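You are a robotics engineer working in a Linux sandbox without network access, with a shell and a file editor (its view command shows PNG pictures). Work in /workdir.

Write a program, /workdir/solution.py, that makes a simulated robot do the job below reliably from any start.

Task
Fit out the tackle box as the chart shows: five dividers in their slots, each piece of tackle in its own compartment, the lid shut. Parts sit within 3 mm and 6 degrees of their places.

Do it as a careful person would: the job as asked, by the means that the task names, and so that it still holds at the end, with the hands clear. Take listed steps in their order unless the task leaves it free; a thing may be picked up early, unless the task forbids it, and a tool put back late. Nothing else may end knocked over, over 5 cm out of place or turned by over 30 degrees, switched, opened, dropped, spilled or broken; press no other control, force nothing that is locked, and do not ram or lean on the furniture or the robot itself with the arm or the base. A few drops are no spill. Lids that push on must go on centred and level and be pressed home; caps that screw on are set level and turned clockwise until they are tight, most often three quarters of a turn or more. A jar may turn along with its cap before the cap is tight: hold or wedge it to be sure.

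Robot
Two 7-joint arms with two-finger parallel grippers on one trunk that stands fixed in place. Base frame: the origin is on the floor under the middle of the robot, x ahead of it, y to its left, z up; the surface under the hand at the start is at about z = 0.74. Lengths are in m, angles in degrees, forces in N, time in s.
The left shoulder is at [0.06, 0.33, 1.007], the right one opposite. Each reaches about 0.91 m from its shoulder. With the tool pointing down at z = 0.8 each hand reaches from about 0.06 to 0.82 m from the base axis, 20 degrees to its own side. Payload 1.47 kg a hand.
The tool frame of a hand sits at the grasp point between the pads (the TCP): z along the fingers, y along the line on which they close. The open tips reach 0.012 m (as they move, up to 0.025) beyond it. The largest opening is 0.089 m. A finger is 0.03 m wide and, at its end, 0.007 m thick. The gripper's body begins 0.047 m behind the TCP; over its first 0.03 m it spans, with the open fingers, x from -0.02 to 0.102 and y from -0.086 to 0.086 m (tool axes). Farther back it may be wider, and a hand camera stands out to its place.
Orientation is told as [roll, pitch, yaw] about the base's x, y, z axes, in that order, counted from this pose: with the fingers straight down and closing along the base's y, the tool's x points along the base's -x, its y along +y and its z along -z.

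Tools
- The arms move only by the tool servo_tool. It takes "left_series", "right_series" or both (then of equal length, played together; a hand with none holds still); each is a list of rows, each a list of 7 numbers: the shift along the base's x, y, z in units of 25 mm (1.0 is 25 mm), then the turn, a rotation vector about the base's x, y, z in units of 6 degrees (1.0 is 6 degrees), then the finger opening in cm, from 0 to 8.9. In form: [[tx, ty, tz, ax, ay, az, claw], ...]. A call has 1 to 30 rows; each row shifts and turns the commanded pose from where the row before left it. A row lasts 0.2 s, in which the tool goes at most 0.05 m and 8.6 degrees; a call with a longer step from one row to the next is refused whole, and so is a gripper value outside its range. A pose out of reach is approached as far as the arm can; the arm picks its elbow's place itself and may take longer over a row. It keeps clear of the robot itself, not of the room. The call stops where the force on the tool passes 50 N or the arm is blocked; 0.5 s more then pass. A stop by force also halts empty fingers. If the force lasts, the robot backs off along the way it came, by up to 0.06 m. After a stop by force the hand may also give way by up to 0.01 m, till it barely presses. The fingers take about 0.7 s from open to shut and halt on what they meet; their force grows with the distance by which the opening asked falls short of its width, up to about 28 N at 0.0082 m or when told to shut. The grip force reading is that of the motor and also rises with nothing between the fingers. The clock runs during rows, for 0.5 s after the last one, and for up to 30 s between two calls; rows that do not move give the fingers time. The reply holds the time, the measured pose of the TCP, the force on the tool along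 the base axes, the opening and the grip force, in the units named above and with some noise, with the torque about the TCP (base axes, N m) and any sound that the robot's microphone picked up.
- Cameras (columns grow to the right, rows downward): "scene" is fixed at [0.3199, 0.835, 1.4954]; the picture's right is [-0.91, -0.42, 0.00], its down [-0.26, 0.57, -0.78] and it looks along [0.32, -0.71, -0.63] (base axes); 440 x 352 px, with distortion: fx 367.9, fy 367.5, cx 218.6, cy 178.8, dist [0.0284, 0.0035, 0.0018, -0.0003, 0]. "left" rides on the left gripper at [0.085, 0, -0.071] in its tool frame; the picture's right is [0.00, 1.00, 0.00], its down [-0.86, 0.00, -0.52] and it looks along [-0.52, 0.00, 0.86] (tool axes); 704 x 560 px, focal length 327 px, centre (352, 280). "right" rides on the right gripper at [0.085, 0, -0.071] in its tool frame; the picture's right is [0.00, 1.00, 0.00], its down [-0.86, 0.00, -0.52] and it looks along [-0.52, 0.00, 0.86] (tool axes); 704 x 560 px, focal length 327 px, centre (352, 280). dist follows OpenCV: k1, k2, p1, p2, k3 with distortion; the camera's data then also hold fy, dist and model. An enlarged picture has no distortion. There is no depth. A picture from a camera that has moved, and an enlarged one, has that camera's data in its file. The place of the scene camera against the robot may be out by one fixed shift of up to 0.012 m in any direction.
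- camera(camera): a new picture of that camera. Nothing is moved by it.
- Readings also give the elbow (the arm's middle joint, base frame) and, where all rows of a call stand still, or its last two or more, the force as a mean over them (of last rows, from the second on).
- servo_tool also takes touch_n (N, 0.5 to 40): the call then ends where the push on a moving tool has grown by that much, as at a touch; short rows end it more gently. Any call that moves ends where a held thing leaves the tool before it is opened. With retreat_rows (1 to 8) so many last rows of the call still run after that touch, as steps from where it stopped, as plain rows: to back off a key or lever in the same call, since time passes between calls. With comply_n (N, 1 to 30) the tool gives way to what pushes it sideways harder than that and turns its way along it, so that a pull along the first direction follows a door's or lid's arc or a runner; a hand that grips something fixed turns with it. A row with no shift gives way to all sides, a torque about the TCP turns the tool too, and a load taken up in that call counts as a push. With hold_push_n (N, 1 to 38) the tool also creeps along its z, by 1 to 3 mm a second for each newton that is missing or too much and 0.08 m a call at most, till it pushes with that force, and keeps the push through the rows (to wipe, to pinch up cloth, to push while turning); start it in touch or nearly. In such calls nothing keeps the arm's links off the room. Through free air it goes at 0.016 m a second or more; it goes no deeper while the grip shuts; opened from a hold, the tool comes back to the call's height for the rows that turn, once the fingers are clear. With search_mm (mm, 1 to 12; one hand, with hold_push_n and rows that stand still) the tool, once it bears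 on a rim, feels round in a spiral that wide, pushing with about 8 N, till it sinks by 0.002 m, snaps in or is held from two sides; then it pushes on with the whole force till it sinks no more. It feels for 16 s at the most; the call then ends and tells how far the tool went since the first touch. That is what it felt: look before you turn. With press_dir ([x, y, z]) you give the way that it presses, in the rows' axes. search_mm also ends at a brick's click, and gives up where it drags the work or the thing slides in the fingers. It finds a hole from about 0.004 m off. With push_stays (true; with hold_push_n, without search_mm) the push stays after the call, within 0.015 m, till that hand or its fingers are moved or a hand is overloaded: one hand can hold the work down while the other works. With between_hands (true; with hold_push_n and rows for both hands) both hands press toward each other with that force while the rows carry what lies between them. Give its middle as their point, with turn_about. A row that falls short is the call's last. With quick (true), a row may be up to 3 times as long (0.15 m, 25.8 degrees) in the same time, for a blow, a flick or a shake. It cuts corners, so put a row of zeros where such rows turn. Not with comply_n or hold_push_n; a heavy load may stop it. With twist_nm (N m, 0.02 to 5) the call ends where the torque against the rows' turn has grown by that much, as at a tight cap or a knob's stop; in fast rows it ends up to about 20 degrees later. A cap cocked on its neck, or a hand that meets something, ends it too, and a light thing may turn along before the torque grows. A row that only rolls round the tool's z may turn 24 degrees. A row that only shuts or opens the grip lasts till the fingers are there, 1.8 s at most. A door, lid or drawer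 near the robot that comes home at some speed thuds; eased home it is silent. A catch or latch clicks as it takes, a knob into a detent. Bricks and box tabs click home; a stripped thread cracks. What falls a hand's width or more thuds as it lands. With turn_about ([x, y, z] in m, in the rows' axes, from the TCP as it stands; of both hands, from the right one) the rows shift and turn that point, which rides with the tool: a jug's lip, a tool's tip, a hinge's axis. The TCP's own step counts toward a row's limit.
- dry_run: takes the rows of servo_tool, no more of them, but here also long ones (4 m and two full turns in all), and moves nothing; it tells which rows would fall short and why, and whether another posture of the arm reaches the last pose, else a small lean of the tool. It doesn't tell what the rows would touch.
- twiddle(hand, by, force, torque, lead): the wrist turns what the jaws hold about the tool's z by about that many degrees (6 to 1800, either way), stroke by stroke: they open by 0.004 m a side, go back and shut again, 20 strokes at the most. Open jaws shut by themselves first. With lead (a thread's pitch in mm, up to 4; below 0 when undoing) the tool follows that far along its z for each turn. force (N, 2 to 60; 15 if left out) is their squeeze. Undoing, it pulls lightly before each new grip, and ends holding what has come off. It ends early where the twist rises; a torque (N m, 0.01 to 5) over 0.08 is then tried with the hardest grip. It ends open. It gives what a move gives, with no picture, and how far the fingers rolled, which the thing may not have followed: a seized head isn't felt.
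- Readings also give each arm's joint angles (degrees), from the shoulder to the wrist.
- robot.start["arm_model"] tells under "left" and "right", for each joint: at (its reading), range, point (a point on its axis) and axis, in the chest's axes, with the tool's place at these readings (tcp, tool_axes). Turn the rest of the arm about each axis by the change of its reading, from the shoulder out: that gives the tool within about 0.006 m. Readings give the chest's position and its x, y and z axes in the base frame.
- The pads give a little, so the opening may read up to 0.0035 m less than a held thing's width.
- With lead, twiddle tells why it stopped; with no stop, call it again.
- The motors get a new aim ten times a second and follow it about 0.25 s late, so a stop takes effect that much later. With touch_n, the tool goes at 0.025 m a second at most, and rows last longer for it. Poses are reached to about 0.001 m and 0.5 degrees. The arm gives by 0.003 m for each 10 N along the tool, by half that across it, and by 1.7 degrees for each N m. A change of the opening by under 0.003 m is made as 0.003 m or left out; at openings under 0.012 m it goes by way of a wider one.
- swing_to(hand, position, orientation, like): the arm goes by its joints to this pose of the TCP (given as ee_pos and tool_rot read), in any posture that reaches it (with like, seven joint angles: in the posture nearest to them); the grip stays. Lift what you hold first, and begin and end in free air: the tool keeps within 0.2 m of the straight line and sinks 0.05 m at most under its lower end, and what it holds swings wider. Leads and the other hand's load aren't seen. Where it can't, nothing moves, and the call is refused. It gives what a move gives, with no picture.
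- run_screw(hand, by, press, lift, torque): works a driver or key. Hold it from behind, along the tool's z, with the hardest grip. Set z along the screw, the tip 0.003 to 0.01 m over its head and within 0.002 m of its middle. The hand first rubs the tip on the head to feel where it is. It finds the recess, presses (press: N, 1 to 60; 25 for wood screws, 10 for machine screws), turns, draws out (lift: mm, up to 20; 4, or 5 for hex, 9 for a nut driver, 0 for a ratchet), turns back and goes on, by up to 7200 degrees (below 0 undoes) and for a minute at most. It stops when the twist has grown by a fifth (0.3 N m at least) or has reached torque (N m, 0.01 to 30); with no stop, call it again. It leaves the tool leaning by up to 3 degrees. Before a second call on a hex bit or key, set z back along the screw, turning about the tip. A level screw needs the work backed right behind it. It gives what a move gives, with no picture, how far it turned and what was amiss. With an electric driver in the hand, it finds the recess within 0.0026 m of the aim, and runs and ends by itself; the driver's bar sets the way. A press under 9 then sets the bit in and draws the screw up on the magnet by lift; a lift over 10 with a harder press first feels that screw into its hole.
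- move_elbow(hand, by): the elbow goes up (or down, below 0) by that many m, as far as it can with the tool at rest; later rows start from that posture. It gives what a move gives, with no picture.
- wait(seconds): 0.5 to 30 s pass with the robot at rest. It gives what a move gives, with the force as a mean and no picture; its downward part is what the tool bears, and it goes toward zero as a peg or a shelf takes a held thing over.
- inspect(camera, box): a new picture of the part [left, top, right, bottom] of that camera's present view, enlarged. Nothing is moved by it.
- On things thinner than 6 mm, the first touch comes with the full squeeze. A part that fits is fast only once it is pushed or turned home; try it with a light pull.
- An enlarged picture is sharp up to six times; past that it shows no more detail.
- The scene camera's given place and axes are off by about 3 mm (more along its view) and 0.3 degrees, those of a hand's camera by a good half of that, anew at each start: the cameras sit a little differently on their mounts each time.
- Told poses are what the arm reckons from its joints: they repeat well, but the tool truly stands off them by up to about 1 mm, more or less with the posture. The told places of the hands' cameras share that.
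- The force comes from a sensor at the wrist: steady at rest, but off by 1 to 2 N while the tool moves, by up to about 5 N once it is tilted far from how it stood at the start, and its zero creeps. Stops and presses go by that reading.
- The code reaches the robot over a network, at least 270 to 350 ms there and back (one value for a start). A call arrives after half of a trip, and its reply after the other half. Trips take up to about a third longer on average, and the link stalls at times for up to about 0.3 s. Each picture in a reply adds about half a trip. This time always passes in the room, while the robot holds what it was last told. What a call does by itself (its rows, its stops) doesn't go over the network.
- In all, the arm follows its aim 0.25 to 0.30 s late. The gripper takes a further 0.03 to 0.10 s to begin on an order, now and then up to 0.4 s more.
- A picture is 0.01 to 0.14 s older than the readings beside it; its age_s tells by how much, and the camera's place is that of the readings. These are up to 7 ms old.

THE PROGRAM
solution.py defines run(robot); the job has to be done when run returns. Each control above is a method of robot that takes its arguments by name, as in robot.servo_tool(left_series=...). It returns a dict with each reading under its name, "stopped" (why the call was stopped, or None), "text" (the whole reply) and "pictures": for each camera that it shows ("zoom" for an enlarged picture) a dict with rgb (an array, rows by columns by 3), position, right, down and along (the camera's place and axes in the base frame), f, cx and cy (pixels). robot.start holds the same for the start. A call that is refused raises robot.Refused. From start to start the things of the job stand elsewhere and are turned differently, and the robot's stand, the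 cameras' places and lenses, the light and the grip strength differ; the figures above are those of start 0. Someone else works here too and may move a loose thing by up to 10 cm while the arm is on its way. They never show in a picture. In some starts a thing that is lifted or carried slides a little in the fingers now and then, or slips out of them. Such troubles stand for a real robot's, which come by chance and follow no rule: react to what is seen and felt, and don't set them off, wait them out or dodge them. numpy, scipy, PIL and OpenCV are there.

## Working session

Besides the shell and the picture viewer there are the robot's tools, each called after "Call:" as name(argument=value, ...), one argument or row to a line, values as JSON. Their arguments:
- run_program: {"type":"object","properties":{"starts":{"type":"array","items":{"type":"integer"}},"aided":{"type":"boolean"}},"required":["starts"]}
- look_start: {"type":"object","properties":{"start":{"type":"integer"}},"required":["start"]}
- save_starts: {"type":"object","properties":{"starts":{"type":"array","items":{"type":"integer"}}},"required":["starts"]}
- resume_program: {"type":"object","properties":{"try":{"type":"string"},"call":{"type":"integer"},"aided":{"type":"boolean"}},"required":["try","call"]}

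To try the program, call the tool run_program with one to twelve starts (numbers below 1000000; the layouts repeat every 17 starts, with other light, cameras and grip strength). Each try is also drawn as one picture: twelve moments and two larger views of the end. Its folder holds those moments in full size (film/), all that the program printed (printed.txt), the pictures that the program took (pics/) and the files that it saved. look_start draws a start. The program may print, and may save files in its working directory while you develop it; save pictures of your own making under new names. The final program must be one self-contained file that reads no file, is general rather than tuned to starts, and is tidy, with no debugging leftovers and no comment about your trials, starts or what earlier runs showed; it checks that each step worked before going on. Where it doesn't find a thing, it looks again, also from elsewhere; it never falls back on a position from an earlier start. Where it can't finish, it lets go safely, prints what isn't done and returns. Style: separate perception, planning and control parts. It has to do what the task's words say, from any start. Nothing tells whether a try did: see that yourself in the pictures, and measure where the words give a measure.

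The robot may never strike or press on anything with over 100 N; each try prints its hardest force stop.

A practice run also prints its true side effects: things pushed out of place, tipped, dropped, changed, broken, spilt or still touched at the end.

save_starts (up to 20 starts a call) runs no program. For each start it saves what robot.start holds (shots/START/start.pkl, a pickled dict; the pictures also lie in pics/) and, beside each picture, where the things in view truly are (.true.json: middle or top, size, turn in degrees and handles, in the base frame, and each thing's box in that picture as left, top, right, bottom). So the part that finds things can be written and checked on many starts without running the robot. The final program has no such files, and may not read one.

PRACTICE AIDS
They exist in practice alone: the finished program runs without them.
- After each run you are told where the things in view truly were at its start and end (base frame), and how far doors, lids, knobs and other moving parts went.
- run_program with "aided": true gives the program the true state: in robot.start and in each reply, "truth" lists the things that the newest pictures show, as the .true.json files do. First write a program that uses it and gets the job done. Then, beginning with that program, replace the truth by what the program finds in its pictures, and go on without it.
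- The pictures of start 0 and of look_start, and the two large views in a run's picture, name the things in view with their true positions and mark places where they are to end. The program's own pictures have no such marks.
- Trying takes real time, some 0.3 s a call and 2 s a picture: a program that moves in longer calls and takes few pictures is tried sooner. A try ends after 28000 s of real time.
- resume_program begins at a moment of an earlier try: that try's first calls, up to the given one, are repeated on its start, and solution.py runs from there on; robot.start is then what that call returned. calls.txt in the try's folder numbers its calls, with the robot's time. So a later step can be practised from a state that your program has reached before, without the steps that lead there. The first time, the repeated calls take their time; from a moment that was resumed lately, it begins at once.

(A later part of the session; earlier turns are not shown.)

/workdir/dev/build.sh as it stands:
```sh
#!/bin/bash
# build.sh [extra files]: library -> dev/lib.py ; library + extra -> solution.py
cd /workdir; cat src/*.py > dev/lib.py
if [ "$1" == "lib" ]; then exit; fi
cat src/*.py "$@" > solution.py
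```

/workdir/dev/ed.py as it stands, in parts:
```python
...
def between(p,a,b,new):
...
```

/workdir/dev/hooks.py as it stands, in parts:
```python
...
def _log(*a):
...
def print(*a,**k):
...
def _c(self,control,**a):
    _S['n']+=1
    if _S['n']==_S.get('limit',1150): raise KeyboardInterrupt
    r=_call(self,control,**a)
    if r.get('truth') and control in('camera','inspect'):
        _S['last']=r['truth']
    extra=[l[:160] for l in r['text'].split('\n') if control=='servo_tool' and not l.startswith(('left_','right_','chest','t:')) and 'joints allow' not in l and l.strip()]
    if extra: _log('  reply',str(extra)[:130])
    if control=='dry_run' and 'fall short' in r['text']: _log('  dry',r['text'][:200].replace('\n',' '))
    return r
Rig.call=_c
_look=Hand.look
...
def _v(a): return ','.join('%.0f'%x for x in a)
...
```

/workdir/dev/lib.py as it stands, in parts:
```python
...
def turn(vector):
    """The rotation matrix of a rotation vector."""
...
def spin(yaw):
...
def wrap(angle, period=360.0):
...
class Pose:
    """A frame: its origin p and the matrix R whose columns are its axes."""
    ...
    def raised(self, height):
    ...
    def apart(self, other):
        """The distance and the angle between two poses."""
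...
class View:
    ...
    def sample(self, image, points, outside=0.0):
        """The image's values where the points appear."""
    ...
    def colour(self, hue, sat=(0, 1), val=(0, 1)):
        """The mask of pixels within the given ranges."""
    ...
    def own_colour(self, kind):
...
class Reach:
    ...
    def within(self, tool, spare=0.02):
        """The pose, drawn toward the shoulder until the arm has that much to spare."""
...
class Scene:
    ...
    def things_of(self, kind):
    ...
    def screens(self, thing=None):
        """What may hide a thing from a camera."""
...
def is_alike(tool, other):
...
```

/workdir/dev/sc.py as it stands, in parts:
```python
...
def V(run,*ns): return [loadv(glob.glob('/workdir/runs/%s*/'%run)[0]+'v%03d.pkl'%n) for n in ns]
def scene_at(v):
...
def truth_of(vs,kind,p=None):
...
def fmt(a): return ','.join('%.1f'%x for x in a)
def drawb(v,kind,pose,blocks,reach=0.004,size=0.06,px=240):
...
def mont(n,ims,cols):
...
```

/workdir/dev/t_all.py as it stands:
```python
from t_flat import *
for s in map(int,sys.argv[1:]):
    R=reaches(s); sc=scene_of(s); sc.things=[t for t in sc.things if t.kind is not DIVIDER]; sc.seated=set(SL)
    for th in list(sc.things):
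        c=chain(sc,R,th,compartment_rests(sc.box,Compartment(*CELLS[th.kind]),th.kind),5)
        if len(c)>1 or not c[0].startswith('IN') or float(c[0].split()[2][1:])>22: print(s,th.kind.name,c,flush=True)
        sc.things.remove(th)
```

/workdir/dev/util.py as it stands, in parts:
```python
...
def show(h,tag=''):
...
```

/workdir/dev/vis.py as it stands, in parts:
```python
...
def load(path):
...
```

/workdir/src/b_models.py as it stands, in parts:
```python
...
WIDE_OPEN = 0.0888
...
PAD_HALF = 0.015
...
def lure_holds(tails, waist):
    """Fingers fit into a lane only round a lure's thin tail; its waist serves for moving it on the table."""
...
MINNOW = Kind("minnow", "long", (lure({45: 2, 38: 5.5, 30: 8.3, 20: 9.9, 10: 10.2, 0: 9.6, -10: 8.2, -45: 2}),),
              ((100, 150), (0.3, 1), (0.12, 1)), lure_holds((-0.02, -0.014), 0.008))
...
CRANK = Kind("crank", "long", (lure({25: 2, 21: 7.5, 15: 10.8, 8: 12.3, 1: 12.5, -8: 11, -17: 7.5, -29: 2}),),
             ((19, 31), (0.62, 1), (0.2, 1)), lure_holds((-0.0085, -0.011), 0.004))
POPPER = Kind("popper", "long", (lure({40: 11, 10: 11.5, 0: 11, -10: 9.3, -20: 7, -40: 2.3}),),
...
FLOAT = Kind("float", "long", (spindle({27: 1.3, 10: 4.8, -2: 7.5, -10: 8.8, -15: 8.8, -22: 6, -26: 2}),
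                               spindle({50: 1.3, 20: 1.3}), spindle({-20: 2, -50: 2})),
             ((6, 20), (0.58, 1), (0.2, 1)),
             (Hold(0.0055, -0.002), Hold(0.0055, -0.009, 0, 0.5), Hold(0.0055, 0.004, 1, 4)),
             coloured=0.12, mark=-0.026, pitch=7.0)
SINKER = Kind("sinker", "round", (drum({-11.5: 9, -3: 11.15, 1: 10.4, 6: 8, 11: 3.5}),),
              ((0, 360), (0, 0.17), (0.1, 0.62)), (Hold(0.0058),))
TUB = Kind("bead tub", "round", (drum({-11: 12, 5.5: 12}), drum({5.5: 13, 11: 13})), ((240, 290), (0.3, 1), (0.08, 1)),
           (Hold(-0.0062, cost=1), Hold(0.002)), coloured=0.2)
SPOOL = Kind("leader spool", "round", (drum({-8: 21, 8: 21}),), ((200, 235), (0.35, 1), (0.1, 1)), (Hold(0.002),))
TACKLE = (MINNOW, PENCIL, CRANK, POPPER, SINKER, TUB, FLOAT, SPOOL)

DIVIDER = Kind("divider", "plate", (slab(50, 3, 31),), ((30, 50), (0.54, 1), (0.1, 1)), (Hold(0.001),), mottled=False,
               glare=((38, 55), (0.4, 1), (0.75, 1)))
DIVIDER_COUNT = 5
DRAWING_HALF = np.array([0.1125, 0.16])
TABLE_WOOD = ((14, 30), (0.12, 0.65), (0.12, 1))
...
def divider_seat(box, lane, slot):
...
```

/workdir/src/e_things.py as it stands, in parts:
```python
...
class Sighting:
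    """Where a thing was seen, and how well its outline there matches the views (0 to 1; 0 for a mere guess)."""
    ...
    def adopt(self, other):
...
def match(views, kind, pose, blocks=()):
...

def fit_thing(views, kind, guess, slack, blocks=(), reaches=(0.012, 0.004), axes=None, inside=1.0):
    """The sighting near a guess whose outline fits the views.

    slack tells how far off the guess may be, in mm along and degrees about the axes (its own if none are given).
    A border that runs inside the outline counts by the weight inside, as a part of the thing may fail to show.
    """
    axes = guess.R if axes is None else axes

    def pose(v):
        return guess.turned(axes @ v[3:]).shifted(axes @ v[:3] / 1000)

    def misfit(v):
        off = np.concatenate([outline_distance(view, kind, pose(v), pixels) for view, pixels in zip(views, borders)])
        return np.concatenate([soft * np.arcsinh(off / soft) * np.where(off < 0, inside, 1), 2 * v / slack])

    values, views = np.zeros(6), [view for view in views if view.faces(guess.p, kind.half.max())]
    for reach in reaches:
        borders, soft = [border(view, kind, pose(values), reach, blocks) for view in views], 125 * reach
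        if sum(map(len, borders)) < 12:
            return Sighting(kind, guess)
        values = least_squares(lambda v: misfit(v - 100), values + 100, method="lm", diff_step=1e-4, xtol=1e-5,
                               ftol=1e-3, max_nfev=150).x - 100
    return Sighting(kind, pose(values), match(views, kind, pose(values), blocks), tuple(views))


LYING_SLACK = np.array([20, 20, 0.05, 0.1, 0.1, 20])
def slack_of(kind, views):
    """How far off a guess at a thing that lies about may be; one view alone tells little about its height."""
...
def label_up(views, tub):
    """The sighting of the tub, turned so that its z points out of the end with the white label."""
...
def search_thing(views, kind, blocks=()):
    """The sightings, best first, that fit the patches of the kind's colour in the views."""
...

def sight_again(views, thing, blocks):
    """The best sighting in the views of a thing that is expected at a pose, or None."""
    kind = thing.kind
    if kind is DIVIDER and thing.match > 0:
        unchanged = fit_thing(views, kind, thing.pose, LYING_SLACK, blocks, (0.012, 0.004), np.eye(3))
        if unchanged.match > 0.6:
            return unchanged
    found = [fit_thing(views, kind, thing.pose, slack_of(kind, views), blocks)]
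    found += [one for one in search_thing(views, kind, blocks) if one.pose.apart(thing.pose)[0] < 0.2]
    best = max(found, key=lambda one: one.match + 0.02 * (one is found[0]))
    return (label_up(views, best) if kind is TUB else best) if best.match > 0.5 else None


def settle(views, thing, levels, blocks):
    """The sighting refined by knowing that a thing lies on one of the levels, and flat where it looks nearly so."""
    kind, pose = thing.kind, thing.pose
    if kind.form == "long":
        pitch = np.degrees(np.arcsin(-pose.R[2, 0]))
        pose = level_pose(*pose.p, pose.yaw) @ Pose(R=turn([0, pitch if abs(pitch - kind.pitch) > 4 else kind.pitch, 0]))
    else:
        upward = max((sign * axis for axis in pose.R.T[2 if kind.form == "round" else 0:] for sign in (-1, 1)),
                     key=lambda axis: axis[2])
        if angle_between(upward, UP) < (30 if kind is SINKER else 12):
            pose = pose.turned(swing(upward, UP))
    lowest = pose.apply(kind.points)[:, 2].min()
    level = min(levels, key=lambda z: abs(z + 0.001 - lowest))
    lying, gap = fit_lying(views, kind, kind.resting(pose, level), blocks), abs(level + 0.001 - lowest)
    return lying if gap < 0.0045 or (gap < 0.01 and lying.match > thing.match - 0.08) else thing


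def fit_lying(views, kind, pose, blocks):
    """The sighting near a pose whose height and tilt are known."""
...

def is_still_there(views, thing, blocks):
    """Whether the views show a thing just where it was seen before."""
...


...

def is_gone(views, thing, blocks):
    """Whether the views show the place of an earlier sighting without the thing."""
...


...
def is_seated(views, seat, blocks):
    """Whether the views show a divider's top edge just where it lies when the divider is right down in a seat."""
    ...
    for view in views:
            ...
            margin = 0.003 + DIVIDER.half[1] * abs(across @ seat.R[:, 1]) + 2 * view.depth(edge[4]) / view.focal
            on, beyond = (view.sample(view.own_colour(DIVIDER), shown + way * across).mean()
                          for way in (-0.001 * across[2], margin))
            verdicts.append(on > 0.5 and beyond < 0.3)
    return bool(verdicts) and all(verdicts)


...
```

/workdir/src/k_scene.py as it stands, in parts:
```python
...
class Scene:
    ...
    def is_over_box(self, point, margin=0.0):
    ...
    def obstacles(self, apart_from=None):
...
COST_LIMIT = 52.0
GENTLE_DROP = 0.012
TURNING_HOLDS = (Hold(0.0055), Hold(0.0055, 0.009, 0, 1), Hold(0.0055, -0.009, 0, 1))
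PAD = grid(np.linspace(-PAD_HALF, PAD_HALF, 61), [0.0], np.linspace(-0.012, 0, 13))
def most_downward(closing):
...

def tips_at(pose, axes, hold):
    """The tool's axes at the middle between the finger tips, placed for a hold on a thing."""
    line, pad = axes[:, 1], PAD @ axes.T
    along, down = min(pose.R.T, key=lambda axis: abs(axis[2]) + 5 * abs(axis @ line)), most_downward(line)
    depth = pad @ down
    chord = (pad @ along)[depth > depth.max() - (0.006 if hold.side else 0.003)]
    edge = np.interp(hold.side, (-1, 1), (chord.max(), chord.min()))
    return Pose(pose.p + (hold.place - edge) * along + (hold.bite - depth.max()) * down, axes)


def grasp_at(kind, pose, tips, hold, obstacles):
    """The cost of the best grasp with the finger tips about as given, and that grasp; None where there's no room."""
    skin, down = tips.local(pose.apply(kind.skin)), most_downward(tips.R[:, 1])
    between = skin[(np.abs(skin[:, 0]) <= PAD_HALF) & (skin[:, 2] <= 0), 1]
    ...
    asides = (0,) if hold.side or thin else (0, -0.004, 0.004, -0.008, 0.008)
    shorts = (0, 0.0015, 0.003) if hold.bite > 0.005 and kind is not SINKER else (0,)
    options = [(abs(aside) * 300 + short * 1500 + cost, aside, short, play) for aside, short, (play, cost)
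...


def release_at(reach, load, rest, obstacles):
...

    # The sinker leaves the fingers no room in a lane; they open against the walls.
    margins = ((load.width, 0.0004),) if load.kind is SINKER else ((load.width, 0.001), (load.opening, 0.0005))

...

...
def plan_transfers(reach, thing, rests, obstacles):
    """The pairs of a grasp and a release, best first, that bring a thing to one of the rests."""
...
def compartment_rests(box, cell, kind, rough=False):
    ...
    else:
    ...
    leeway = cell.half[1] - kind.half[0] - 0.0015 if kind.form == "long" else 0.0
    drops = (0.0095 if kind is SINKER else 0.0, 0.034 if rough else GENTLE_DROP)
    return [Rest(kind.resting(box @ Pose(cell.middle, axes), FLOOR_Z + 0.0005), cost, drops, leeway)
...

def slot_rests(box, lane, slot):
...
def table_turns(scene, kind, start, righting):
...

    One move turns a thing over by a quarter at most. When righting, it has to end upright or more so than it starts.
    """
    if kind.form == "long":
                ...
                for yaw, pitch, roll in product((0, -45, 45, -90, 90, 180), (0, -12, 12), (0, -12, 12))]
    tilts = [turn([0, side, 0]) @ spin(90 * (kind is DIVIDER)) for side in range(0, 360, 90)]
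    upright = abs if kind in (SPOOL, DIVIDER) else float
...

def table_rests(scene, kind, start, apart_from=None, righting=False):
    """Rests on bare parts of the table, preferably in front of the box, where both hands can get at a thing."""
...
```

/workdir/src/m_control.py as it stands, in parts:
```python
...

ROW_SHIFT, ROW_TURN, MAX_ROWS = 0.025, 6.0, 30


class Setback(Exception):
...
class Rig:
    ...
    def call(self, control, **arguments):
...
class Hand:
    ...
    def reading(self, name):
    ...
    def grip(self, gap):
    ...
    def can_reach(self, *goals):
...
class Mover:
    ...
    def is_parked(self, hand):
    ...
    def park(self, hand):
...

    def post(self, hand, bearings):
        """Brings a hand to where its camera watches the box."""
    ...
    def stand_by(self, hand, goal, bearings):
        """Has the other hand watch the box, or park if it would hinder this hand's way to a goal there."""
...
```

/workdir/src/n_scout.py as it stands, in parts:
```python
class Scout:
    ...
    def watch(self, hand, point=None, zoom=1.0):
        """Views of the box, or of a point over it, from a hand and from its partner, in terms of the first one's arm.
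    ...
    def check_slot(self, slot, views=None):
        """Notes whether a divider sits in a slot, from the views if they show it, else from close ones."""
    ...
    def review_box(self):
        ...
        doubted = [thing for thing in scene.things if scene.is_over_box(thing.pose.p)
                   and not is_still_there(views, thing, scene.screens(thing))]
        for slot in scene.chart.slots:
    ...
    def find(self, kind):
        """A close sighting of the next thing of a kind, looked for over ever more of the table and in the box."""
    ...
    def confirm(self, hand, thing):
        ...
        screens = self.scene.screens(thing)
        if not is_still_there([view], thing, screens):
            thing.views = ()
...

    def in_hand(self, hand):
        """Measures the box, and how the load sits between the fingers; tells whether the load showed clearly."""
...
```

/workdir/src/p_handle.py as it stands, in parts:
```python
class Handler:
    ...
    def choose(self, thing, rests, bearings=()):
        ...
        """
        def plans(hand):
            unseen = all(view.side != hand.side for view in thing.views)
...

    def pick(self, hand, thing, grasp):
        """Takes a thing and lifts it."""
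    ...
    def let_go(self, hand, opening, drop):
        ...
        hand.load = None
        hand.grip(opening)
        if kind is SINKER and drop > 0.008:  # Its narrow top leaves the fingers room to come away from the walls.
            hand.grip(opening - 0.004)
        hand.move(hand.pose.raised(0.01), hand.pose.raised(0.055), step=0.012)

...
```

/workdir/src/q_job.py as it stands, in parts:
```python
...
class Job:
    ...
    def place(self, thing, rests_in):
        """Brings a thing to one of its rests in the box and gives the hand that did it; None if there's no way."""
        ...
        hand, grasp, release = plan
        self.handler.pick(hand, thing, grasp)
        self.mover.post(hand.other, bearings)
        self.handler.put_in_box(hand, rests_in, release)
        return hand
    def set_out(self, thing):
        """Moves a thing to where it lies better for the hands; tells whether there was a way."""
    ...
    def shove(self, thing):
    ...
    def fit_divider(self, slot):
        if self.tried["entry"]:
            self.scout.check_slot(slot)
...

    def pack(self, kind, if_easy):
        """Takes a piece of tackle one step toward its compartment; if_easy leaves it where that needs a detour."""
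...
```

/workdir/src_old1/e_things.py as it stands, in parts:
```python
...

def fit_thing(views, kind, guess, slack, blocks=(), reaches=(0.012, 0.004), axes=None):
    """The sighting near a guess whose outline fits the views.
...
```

View /workdir/dev/a.png

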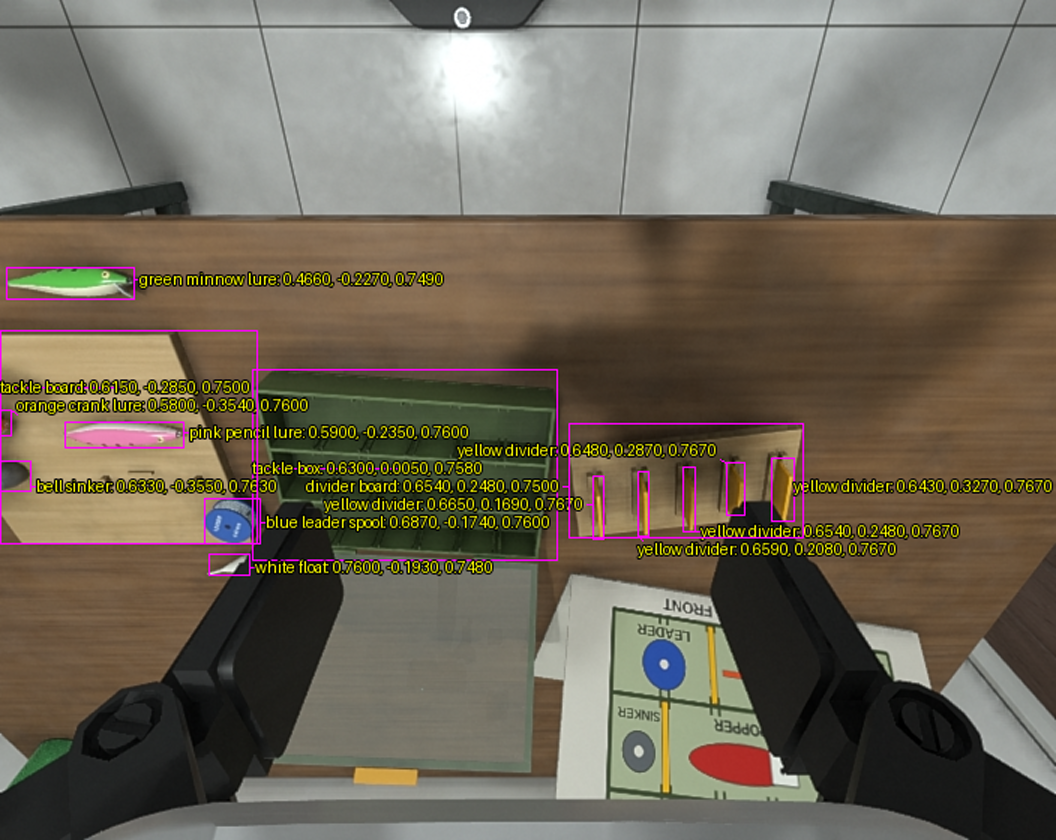

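```bash
cd /workdir; python3 - <<'EOF'
import sys; sys.path.insert(0,'/workdir/dev'); from ed import *
e='src/e_things.py'
sub(e,'''reaches=(0.012, 0.004), axes=None, inside=1.0):''','''reaches=(0.012, 0.004), axes=None):''')
sub(e,'''    A border that runs inside the outline counts by the weight inside, as a part of the thing may fail to show.
''','')
sub(e,''' * np.where(off < 0, inside, 1), 2''',''', 2''')
EOF
dev/build.sh lib; ls runs/019_start5/*.pkl | sed 's/.*v//;s/.pkl//' | awk '$1>226 && $1<242' | tr '\n' ' '; cat > /tmp/a.py <<'EOF'
import sys; sys.path.insert(0,'/workdir/dev')
from sc import *
ims=[]
vs=V('019_start4',488,491); sc=scene_at(vs[0]); th=sc.things_of(FLOAT)[0]; t=truth_of(vs,FLOAT)
f=fit_thing(vs,FLOAT,th.pose,slack_of(FLOAT,vs),sc.screens()); print(fmt((f.pose.p-t['centre'])*1000),f.pose.yaw,f.match,match(vs,FLOAT,th.pose,sc.screens()))
ims+=[drawb(v,FLOAT,th.pose,sc.screens(),reach=.008,size=.065,px=300) for v in vs]
for n in (233,234,237,240):
    v=V('019_start5',n)[0]; 
    if n!=233: sc=scene_at(v)
    else: sc=scene_at(V('019_start5',234)[0])
    seat=divider_seat(sc.box,0,1); print(n,is_seated([v],seat,sc.screens()))
    ims.append(drawb(v,DIVIDER,seat,sc.screens(),size=.045,px=300))
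mont('dev/a.png',ims,3)
EOF
python3 /tmp/a.py
```

```text
227 232 233 234 237 240 -0.4,-3.6,1.9 98.19648566482793 0.5895596883913237 0.543136082826408
233 True
234 True
237 False
240 True
```

View /workdir/dev/a.png

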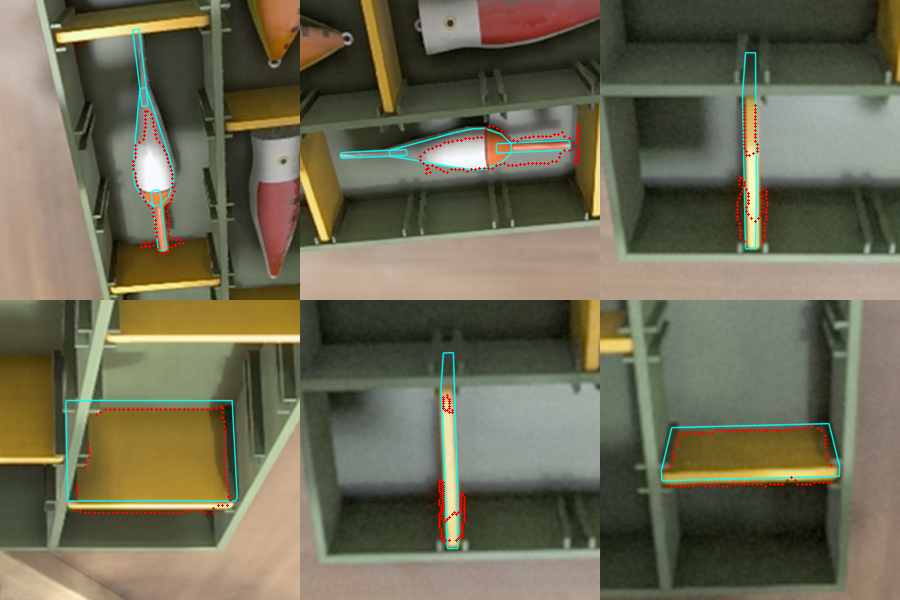

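```bash
cd /workdir; cat > dev/trk.py <<'EOF'
import sys,glob,pickle
last={}
for f in sorted(glob.glob('/workdir/runs/%s*/v*.pkl'%sys.argv[1]),key=lambda f:int(f.split('/v')[-1][:-4])):
    d=pickle.load(open(f,'rb'))
    for t in d['truth'] or []:
        if any(k in t['name'] for k in sys.argv[2:]):
            s=(tuple(round(1000*x) for x in t['centre']),t.get('yaw'),t.get('tilt'))
            o=last.get(t['name'])
            if o is None or max(abs(a-b) for a,b in zip(o[0],s[0]))>1 or abs((o[1] or 0)-(s[1] or 0))>1: print(f.split('/')[-1][:-4],t['name'],s); last[t['name']]=s
EOF
python3 dev/trk.py 019_start5 "divider board" "tackle board"; python3 dev/trk.py 019_start4 "divider board" "tackle board"; cat > /tmp/a.py <<'EOF'
import sys; sys.path.insert(0,'/workdir/dev')
from sc import *
ims=[]
for n in (127,146,161,182,203,218):
    v=V('019_start5',n)[0]; sc=scene_at(v); tool=Pose(*v.d['tool'])
    th=min(sc.things_of(DIVIDER),key=lambda t:np.linalg.norm(t.pose.p-tool.p)); bl=sc.screens(th)
    now=fit_thing([v],DIVIDER,th.pose,slack_of(DIVIDER,[v]),bl,(0.006,0.004)); t=truth_of([v],DIVIDER,th.pose.p)
    print(n,'m%.2f'%now.match,fmt(np.array(now.pose.apart(th.pose))*[1000,1]),'old',fmt((th.pose.p-t['centre'])*1000),'%.0f'%wrap(th.pose.yaw-t['yaw']-90,180),'new',fmt((now.pose.p-t['centre'])*1000),'%.0f'%wrap(now.pose.yaw-t['yaw']-90,180),t['tilt'])
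    ims.append(drawb(v,DIVIDER,th.pose,bl,reach=.006,size=.05,px=300))
mont('dev/a.png',ims,3)
EOF
python3 /tmp/a.py
```

```text
v003 tackle board ((465, -235, 750), -90.0, 0)
v005 divider board ((474, 303, 750), -65.0, 0)
v146 divider board ((475, 300, 750), -66.0, 0)
v182 divider board ((476, 298, 750), -66.0, 0)
v203 divider board ((481, 306, 750), -58.0, 0)
v311 divider board ((479, 309, 750), -59.0, 0)
v003 tackle board ((515, -235, 750), -90.0, 0)
v005 divider board ((497, 318, 750), -103.0, 0)
v153 divider board ((497, 316, 750), -103.0, 0)
127 m0.83 2.5,0.1 old -1.6,-1.3,0.5 -0 new 0.9,-1.5,0.5 -0 0
146 m0.23 2.5,0.1 old -0.9,1.7,0.5 1 new 1.5,2.0,0.5 1 0
161 m0.76 0.2,1.7 old 1.4,-0.6,0.5 2 new 1.2,-0.6,0.5 -0 0
182 m0.75 5.7,0.9 old -1.7,4.5,0.5 1 new 1.0,-0.5,0.5 0 0
203 m0.88 4.1,9.4 old 3.8,-1.3,-0.5 -7 new -0.2,-1.5,-0.5 -1 10
218 m0.85 2.7,7.7 old -1.1,0.7,-0.5 -1 new 1.2,-0.8,-0.5 -1 10
```

View /workdir/dev/a.png

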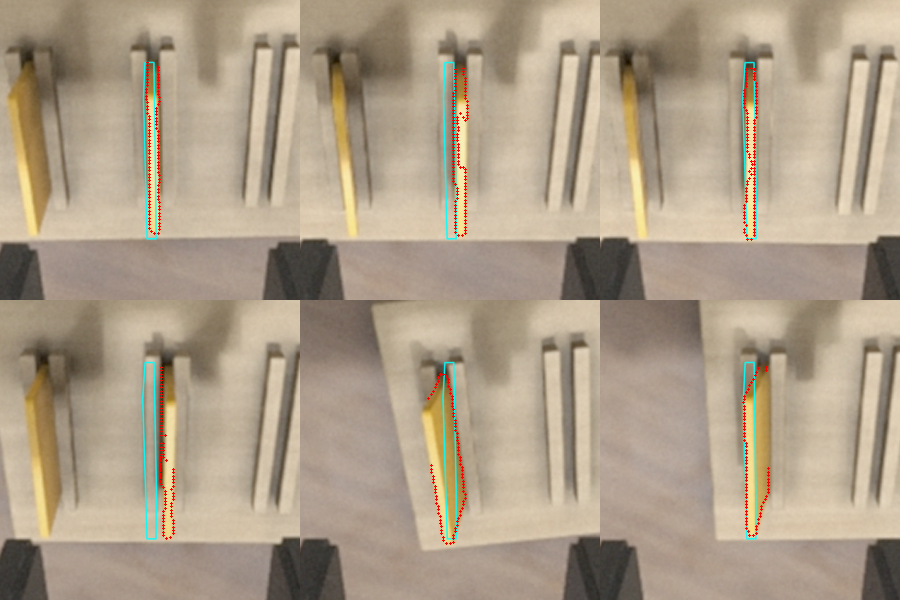

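```bash
cd /workdir; python3 - <<'EOF'
import sys; sys.path.insert(0,'/workdir/dev'); from ed import *
e='src/e_things.py'
between(e,'def sight_again(','def settle(','''def sight_again(views, thing, blocks):
    """The best sighting in the views of a thing that is expected at a pose, or None.

    A thing that was just set down most likely lies as it was left.
    """
    kind = thing.kind
    if kind is DIVIDER:
        unchanged = fit_thing(views, kind, thing.pose, LYING_SLACK, blocks, (0.012, 0.004), np.eye(3))
        if unchanged.match > 0.6:
            return unchanged
    near = fit_thing(views, kind, thing.pose, slack_of(kind, views), blocks)
    trust = 0.15 if thing.match == 0 and kind.form == "long" and near.pose.apart(thing.pose)[0] < 0.008 else 0.02
    found = [one for one in search_thing(views, kind, blocks) if one.pose.apart(thing.pose)[0] < 0.2]
    best = max([near, *found], key=lambda one: one.match + trust * (one is near))
    if best.match + trust * (best is near) < 0.52:
        return None
    return label_up(views, best) if kind is TUB else best


''')
between(e,'def is_still_there(','def is_gone(','''def sight_in_place(views, thing, blocks):
    """The sighting of a thing if the views show it about where it was seen before, else None."""
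    kind = thing.kind
    now = fit_thing(views, kind, thing.pose, slack_of(kind, views[:1]), blocks, (0.007, 0.004))
    shift, angle = now.pose.apart(thing.pose)
    shows = now.match > (0.2 if kind is DIVIDER else min(0.45, 0.7 * thing.match))
    return now if shows and shift < 0.007 and (angle < 12 or kind.form == "round") else None


def sight_held(views, kind, expected, axes, blocks):
    """The sighting of a thing between fingers that close along the y of the axes, along which it can't slide.

    Tackle is partly hidden or shaded there; it counts as having slid only where the views leave no doubt.
    """
    seen = fit_thing(views, kind, expected, np.array([8, 0.7, 8, 1.5, 10, 1.5]), blocks, (0.012, 0.005, 0.0025), axes)
    unmoved = Sighting(kind, expected, match(views, kind, expected, blocks))
    shift, angle = seen.pose.apart(expected)
    plain = seen.match > unmoved.match + 0.1 and (kind.form == "round" or shift > 0.0065 or angle > 8)
    return seen if seen.match > 0.5 and (plain or kind is DIVIDER) else unmoved


''')
sub(e,'''            on, beyond = (view.sample(view.own_colour(DIVIDER), shown + way * across).mean()
                          for way in (-0.001 * across[2], margin))
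            verdicts.append(on > 0.5 and beyond < 0.3)''','''            on = view.sample(view.own_colour(DIVIDER) | view.colour(*SHINING_EDGE), shown - 0.001 * across[2] * across)
            beyond = view.sample(view.own_colour(DIVIDER), shown + margin * across)
            verdicts.append(on.mean() > 0.5 and beyond.mean() < 0.3)''')
b='src/b_models.py'
sub(b,'''DIVIDER_COUNT = 5
''','''SHINING_EDGE = ((36, 62), (0.18, 1), (0.6, 1))
DIVIDER_COUNT = 5
''')
sub(b,'lure_holds((-0.0085, -0.011), 0.004))','lure_holds((-0.007, -0.0095), 0.002))')
sub(b,'''TACKLE = (MINNOW''','''SNUG = (SINKER, CRANK)  # The fingers that hold these fill a lane from wall to wall.
TACKLE = (MINNOW''')
n='src/n_scout.py'
sub(n,'not is_still_there(views, thing, scene.screens(thing))]','not sight_in_place(views, thing, scene.screens(thing))]')
between(n,'''        if not is_still_there([view], thing, screens):''','''    def in_hand(''','''        now = sight_in_place([view], thing, screens)
        if now is None:
            thing.views = ()
            return False
        unmoved = thing.kind is not DIVIDER and now.pose.apart(thing.pose)[0] < 0.0035
        views = [earlier for earlier in thing.views[-2:] if unmoved and earlier.side == hand.side]
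        thing.adopt(now if thing.kind is DIVIDER else fit_lying([*views, view], thing.kind, thing.pose, screens))
        return True

''')
k='src/k_scene.py'
between(k,'def tips_at(','def grasp_at(','''def tips_at(pose, axes, hold):
    """The tool's axes at the middle between the finger tips, placed for a hold on a thing."""
    line, pad = axes[:, 1], PAD @ axes.T
    along, down = min(pose.R.T, key=lambda axis: abs(axis[2]) + 5 * abs(axis @ line)), most_downward(line)
    if hold.side:
        corner = PAD_HALF * axes[:, 0] * -np.sign(hold.side * along @ axes[:, 0])
        return Pose(pose.p + hold.place * along - corner + hold.bite / (axes[:, 2] @ down) * axes[:, 2], axes)
    depth = pad @ down
    chord = (pad @ along)[depth > depth.max() - 0.003]
    return Pose(pose.p + (hold.place - (chord.max() + chord.min()) / 2) * along + (hold.bite - depth.max()) * down, axes)


''')
sub(k,'''    shorts = (0, 0.0015, 0.003) if hold.bite > 0.005 and kind is not SINKER else (0,)''','''    shorts = (0, 0.0015, 0.003)[:2 if hold.side else 3] if hold.bite > 0.005 and kind is not SINKER else (0,)''')
sub(k,'''    # The sinker leaves the fingers no room in a lane; they open against the walls.
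    margins = ((load.width, 0.0004),) if load.kind is SINKER else''','''    margins = ((load.width, 0.0004),) if load.kind in SNUG else''')
sub(k,'drops = (0.0095 if kind is SINKER else 0.0,','drops = (SNUG_DROP if kind in SNUG else 0.0,')
sub(k,'''GENTLE_DROP = 0.012
''','''GENTLE_DROP, SNUG_DROP = 0.012, 0.0095
''')
between(k,'''    tilts = [turn([0, side, 0])''','def table_rests(','''    sides = [*range(0, 360, 90), *((-28, -14, 14, 28) if righting and kind in (TUB, SINKER) else ())]
    tilts = [turn([0, side, 0]) @ spin(90 * (kind is DIVIDER)) for side in sides]
    upright = abs if kind in (SPOOL, DIVIDER) else float
    return [(abs(wrap(yaw, 180)) / (45 if abs(tilt[2, 2]) < 0.5 else 180)
             + min(2, 4 * np.sqrt(1 - upright(tilt[2, 2]))) * (1 if abs(tilt[2, 2]) < 0.5 else 3), spin(yaw) @ tilt)
            for tilt, yaw in product(tilts, range(0, 360, 30))
            if not righting or upright(tilt[2, 2]) > min(upright(start.R[2, 2]) + 0.5, 0.85)]


''')
sub(k,'''    One move turns a thing over by a quarter at most. When righting, it has to end upright or more so than it starts.
''','''    One move turns a thing over by a quarter at most. When righting, it has to end upright or more so than it starts;
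    a squat thing that is left on the edge of its base drops onto that base.
''')
p='src/p_handle.py'
sub(p,'''        hand.grip(opening)
        if kind is SINKER and drop > 0.008:  # Its narrow top leaves the fingers room to come away from the walls.
            hand.grip(opening - 0.004)
''','''        if kind in SNUG and drop > 0.008:  # Once it has dropped, the fingers have room to come away from the walls.
            hand.grip(max(opening, 0.0248))
            hand.grip(0.0212)
        else:
            hand.grip(opening)
''')
between(p,'''        def plans(hand):''','''    def pick(''','''        refused = {hand: [] for hand in self.rig.hands}

        def plans(hand):
            unseen = all(view.side != hand.side for view in thing.views)
            transfers = plan_transfers(hand.reach, thing, rests, self.scene.obstacles(thing))
            for cost, (grasp, release) in islice(transfers, 150):
                if len(refused[hand]) > 7:
                    return
                yield cost + 4 * unseen, hand, grasp, release

        for _, hand, grasp, release in heapq.merge(*map(plans, self.rig.hands), key=lambda plan: plan[0]):
            if any(is_alike(grasp.tool, tool) for tool in self.failed + refused[hand]):
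                continue
            self.mover.unwind(hand)
            self.mover.stand_by(hand, grasp.tool, bearings)
            if hand.can_reach(hand.reach.within(grasp.tool.raised(0.1)), grasp.tool, grasp.tool.raised(0.06),
                              release.tool.raised(0.05), release.tool):
                return hand, grasp, release
            refused[hand].append(grasp.tool)
        return None

''')
m='src/m_control.py'
sub(m,'''    def post(self, hand, bearings):''','''    def unwind(self, hand):
        """Brings the elbow back over the arm's line, from which it drifts until the shoulder's joint is at its end."""
        if abs(hand.reading("joint angles")[2]) > 55 and hand.load is None:
            self.park(hand)
            if self.is_parked(hand):
                self.rig.call("swing_to", hand=hand.side, position=list(hand.reading("ee_pos")),
                              orientation=list(hand.reading("tool_rot")), like=HOME_JOINTS)

    def post(self, hand, bearings):''')
sub(m,'''MAX_ROWS = 0.025, 6.0, 30
''','''MAX_ROWS = 0.025, 6.0, 30
HOME_JOINTS = [-20.0, -30.0, 0.0, 139.0, 0.0, 71.0, -160.0]
''')
q='src/q_job.py'
sub(q,'''        self.handler.pick(hand, thing, grasp)
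        self.mover.post''','''        self.handler.pick(hand, thing, grasp)
        self.tried["entry"] += 1
        self.mover.post''')
between(q,'''        if self.tried["entry"]:''','''    def pack(''','''        """Takes a divider one step toward a slot; tells whether one sits there."""
        scene = self.scene
        if self.tried.pop("entry", 0):
            self.scout.check_slot(slot)
        if slot in scene.seated:
            return True
        thing = self.scout.find(DIVIDER)
        if scene.is_over_box(thing.pose.p):
            self.scout.check_slot(slot, thing.views)
            if slot in scene.seated:
                return True
        hand = self.place(thing, lambda box: slot_rests(box, *slot))
        if hand:
            hand.grip(WIDE_OPEN)
            self.scout.check_slot(slot, self.scout.watch(hand, divider_seat(scene.box, *slot).p, 3.0))
            del self.tried["entry"]
        elif not self.set_out(thing):
            self.shove(thing)
        return slot in scene.seated

''')
EOF
dev/build.sh lib; grep -n "def chain" -A22 dev/t_flat.py; (time python3 dev/t_all.py 0 1 2 3 4 5 6 7 8) > /tmp/o1 2>&1 & cd /workdir; python3 dev/t_all.py 9 10 11 12 13 14 15 16; wait; cat /tmp/o1
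```

```text
3:def chain(sc,R,th,rests_in,n=4):
4-    out=[]
5-    for _ in range(n):
6-        def best(rests):
7-            ps=[(p[0],s,p[1]) for s in R for p in [next(plan_transfers(R[s],th,rests,sc.obstacles(th)),None)] if p]
8-            return min(ps,key=lambda p:p[0]) if ps else None
9-        p=best(rests_in)
10-        if p: out.append('IN '+p[1][0]+' '+dsc(p[0],*p[2])); return out
11-        p=best(table_rests(sc,th.kind,th.pose,th,True)) or best(table_rests(sc,th.kind,th.pose,th))
12-        if p:
13-            th.pose=p[2][1].rest.pose; out.append('set '+p[1][0]+' '+dsc(p[0],*p[2])+' z%.0f'%(100*th.pose.R[2,2])); continue
14-        for s in R:
15-            q=next(plan_shoves(R[s],th,sc),None)
16-            if q: break
17-        if not q: out.append('STUCK'); return out
18-        th.pose=th.pose.shifted((q[1].p-q[0].p)*(1-0.005/np.linalg.norm(q[1].p-q[0].p))); out.append('shove')
19-    return out+['LOOP']
20-if __name__=='__main__':
21-  rng=np.random.default_rng(int(sys.argv[1]))
22-  for i in range(int(sys.argv[2])):
23-    s=rng.choice([0,2,1,7,9,14]); R=reaches(s); sc=scene_of(s); sc.things=[t for t in sc.things if t is not (sc.things_of(DIVIDER) or [0])[0]]
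24-    while True:
25-        inbox=i%3==2
11 popper ['shove', 'IN r c5 84/0>87/0 w14 d0 s0']
12 bead tub ['set l c34 165/45>-2/45 w24 d5 s0 z0', 'set l c18 -3/34>-3/27 w26 d2 s0 z88', 'IN l c11 179/16>-93/4 w23 d9 s0']
13 crank ['IN l c35 90/45>80/38 w22 d11 s0']
15 popper ['shove', 'IN r c6 94/0>-110/0 w14 d0 s0']
15 float ['set r c23 -27/21>-109/10 w18 d0 s0 z97', 'IN l c6 -110/0>-109/4 w17 d8 s0']
0 popper ['set r c20 -175/25>-91/25 w23 d0 s0 z100', 'IN l c1 -94/0>-94/0 w14 d0 s0']
4 bead tub ['set r c16 -90/34>6/23 w26 d0 s0 z88', 'IN l c11 -179/16>-84/4 w23 d9 s0']
6 popper ['set r c12 -35/12>76/12 w23 d0 s0 z100', 'IN l c1 -103/0>-103/0 w14 d0 s0']
6 bead tub ['set r c18 -80/34>167/24 w26 d0 s0 z88', 'IN l c11 163/16>-103/4 w23 d9 s0']

real	2m11.395s
user	2m10.640s
sys	0m0.113s
```

```bash
cd /workdir; python3 - <<'EOF'
import sys; sys.path.insert(0,'/workdir/dev'); from ed import *
h='dev/hooks.py'
sub(h,"if control=='dry_run' and 'fall short' in r['text']: _log('  dry',r['text'][:200].replace('\\n',' '))","if control=='dry_run' and 'fall short' in r['text']: _log('  dry',r['text'][:200].replace('\\n',' '))\n    if control=='swing_to': _log('unwound',a['hand'],_v(r[a['hand']+'_joint angles']))")
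EOF
cat > dev/lg.sh <<'EOF'
#!/bin/sh
# usage: lg.sh run from to
grep -v " dry \|grip 0\|lifted F" /workdir/runs/$1*/log.txt | awk -F'[][ ]' -v a=${2:-0} -v b=${3:-9999} '$2>=a && $2<=b' | sed 's/ [0-9]*s\]/]/; s/ (right hand)//; s/ (left hand)//' | cut -c1-${W:-135}
EOF
chmod +x dev/lg.sh; dev/build.sh dev/hooks.py
```

```text
(no output)
```

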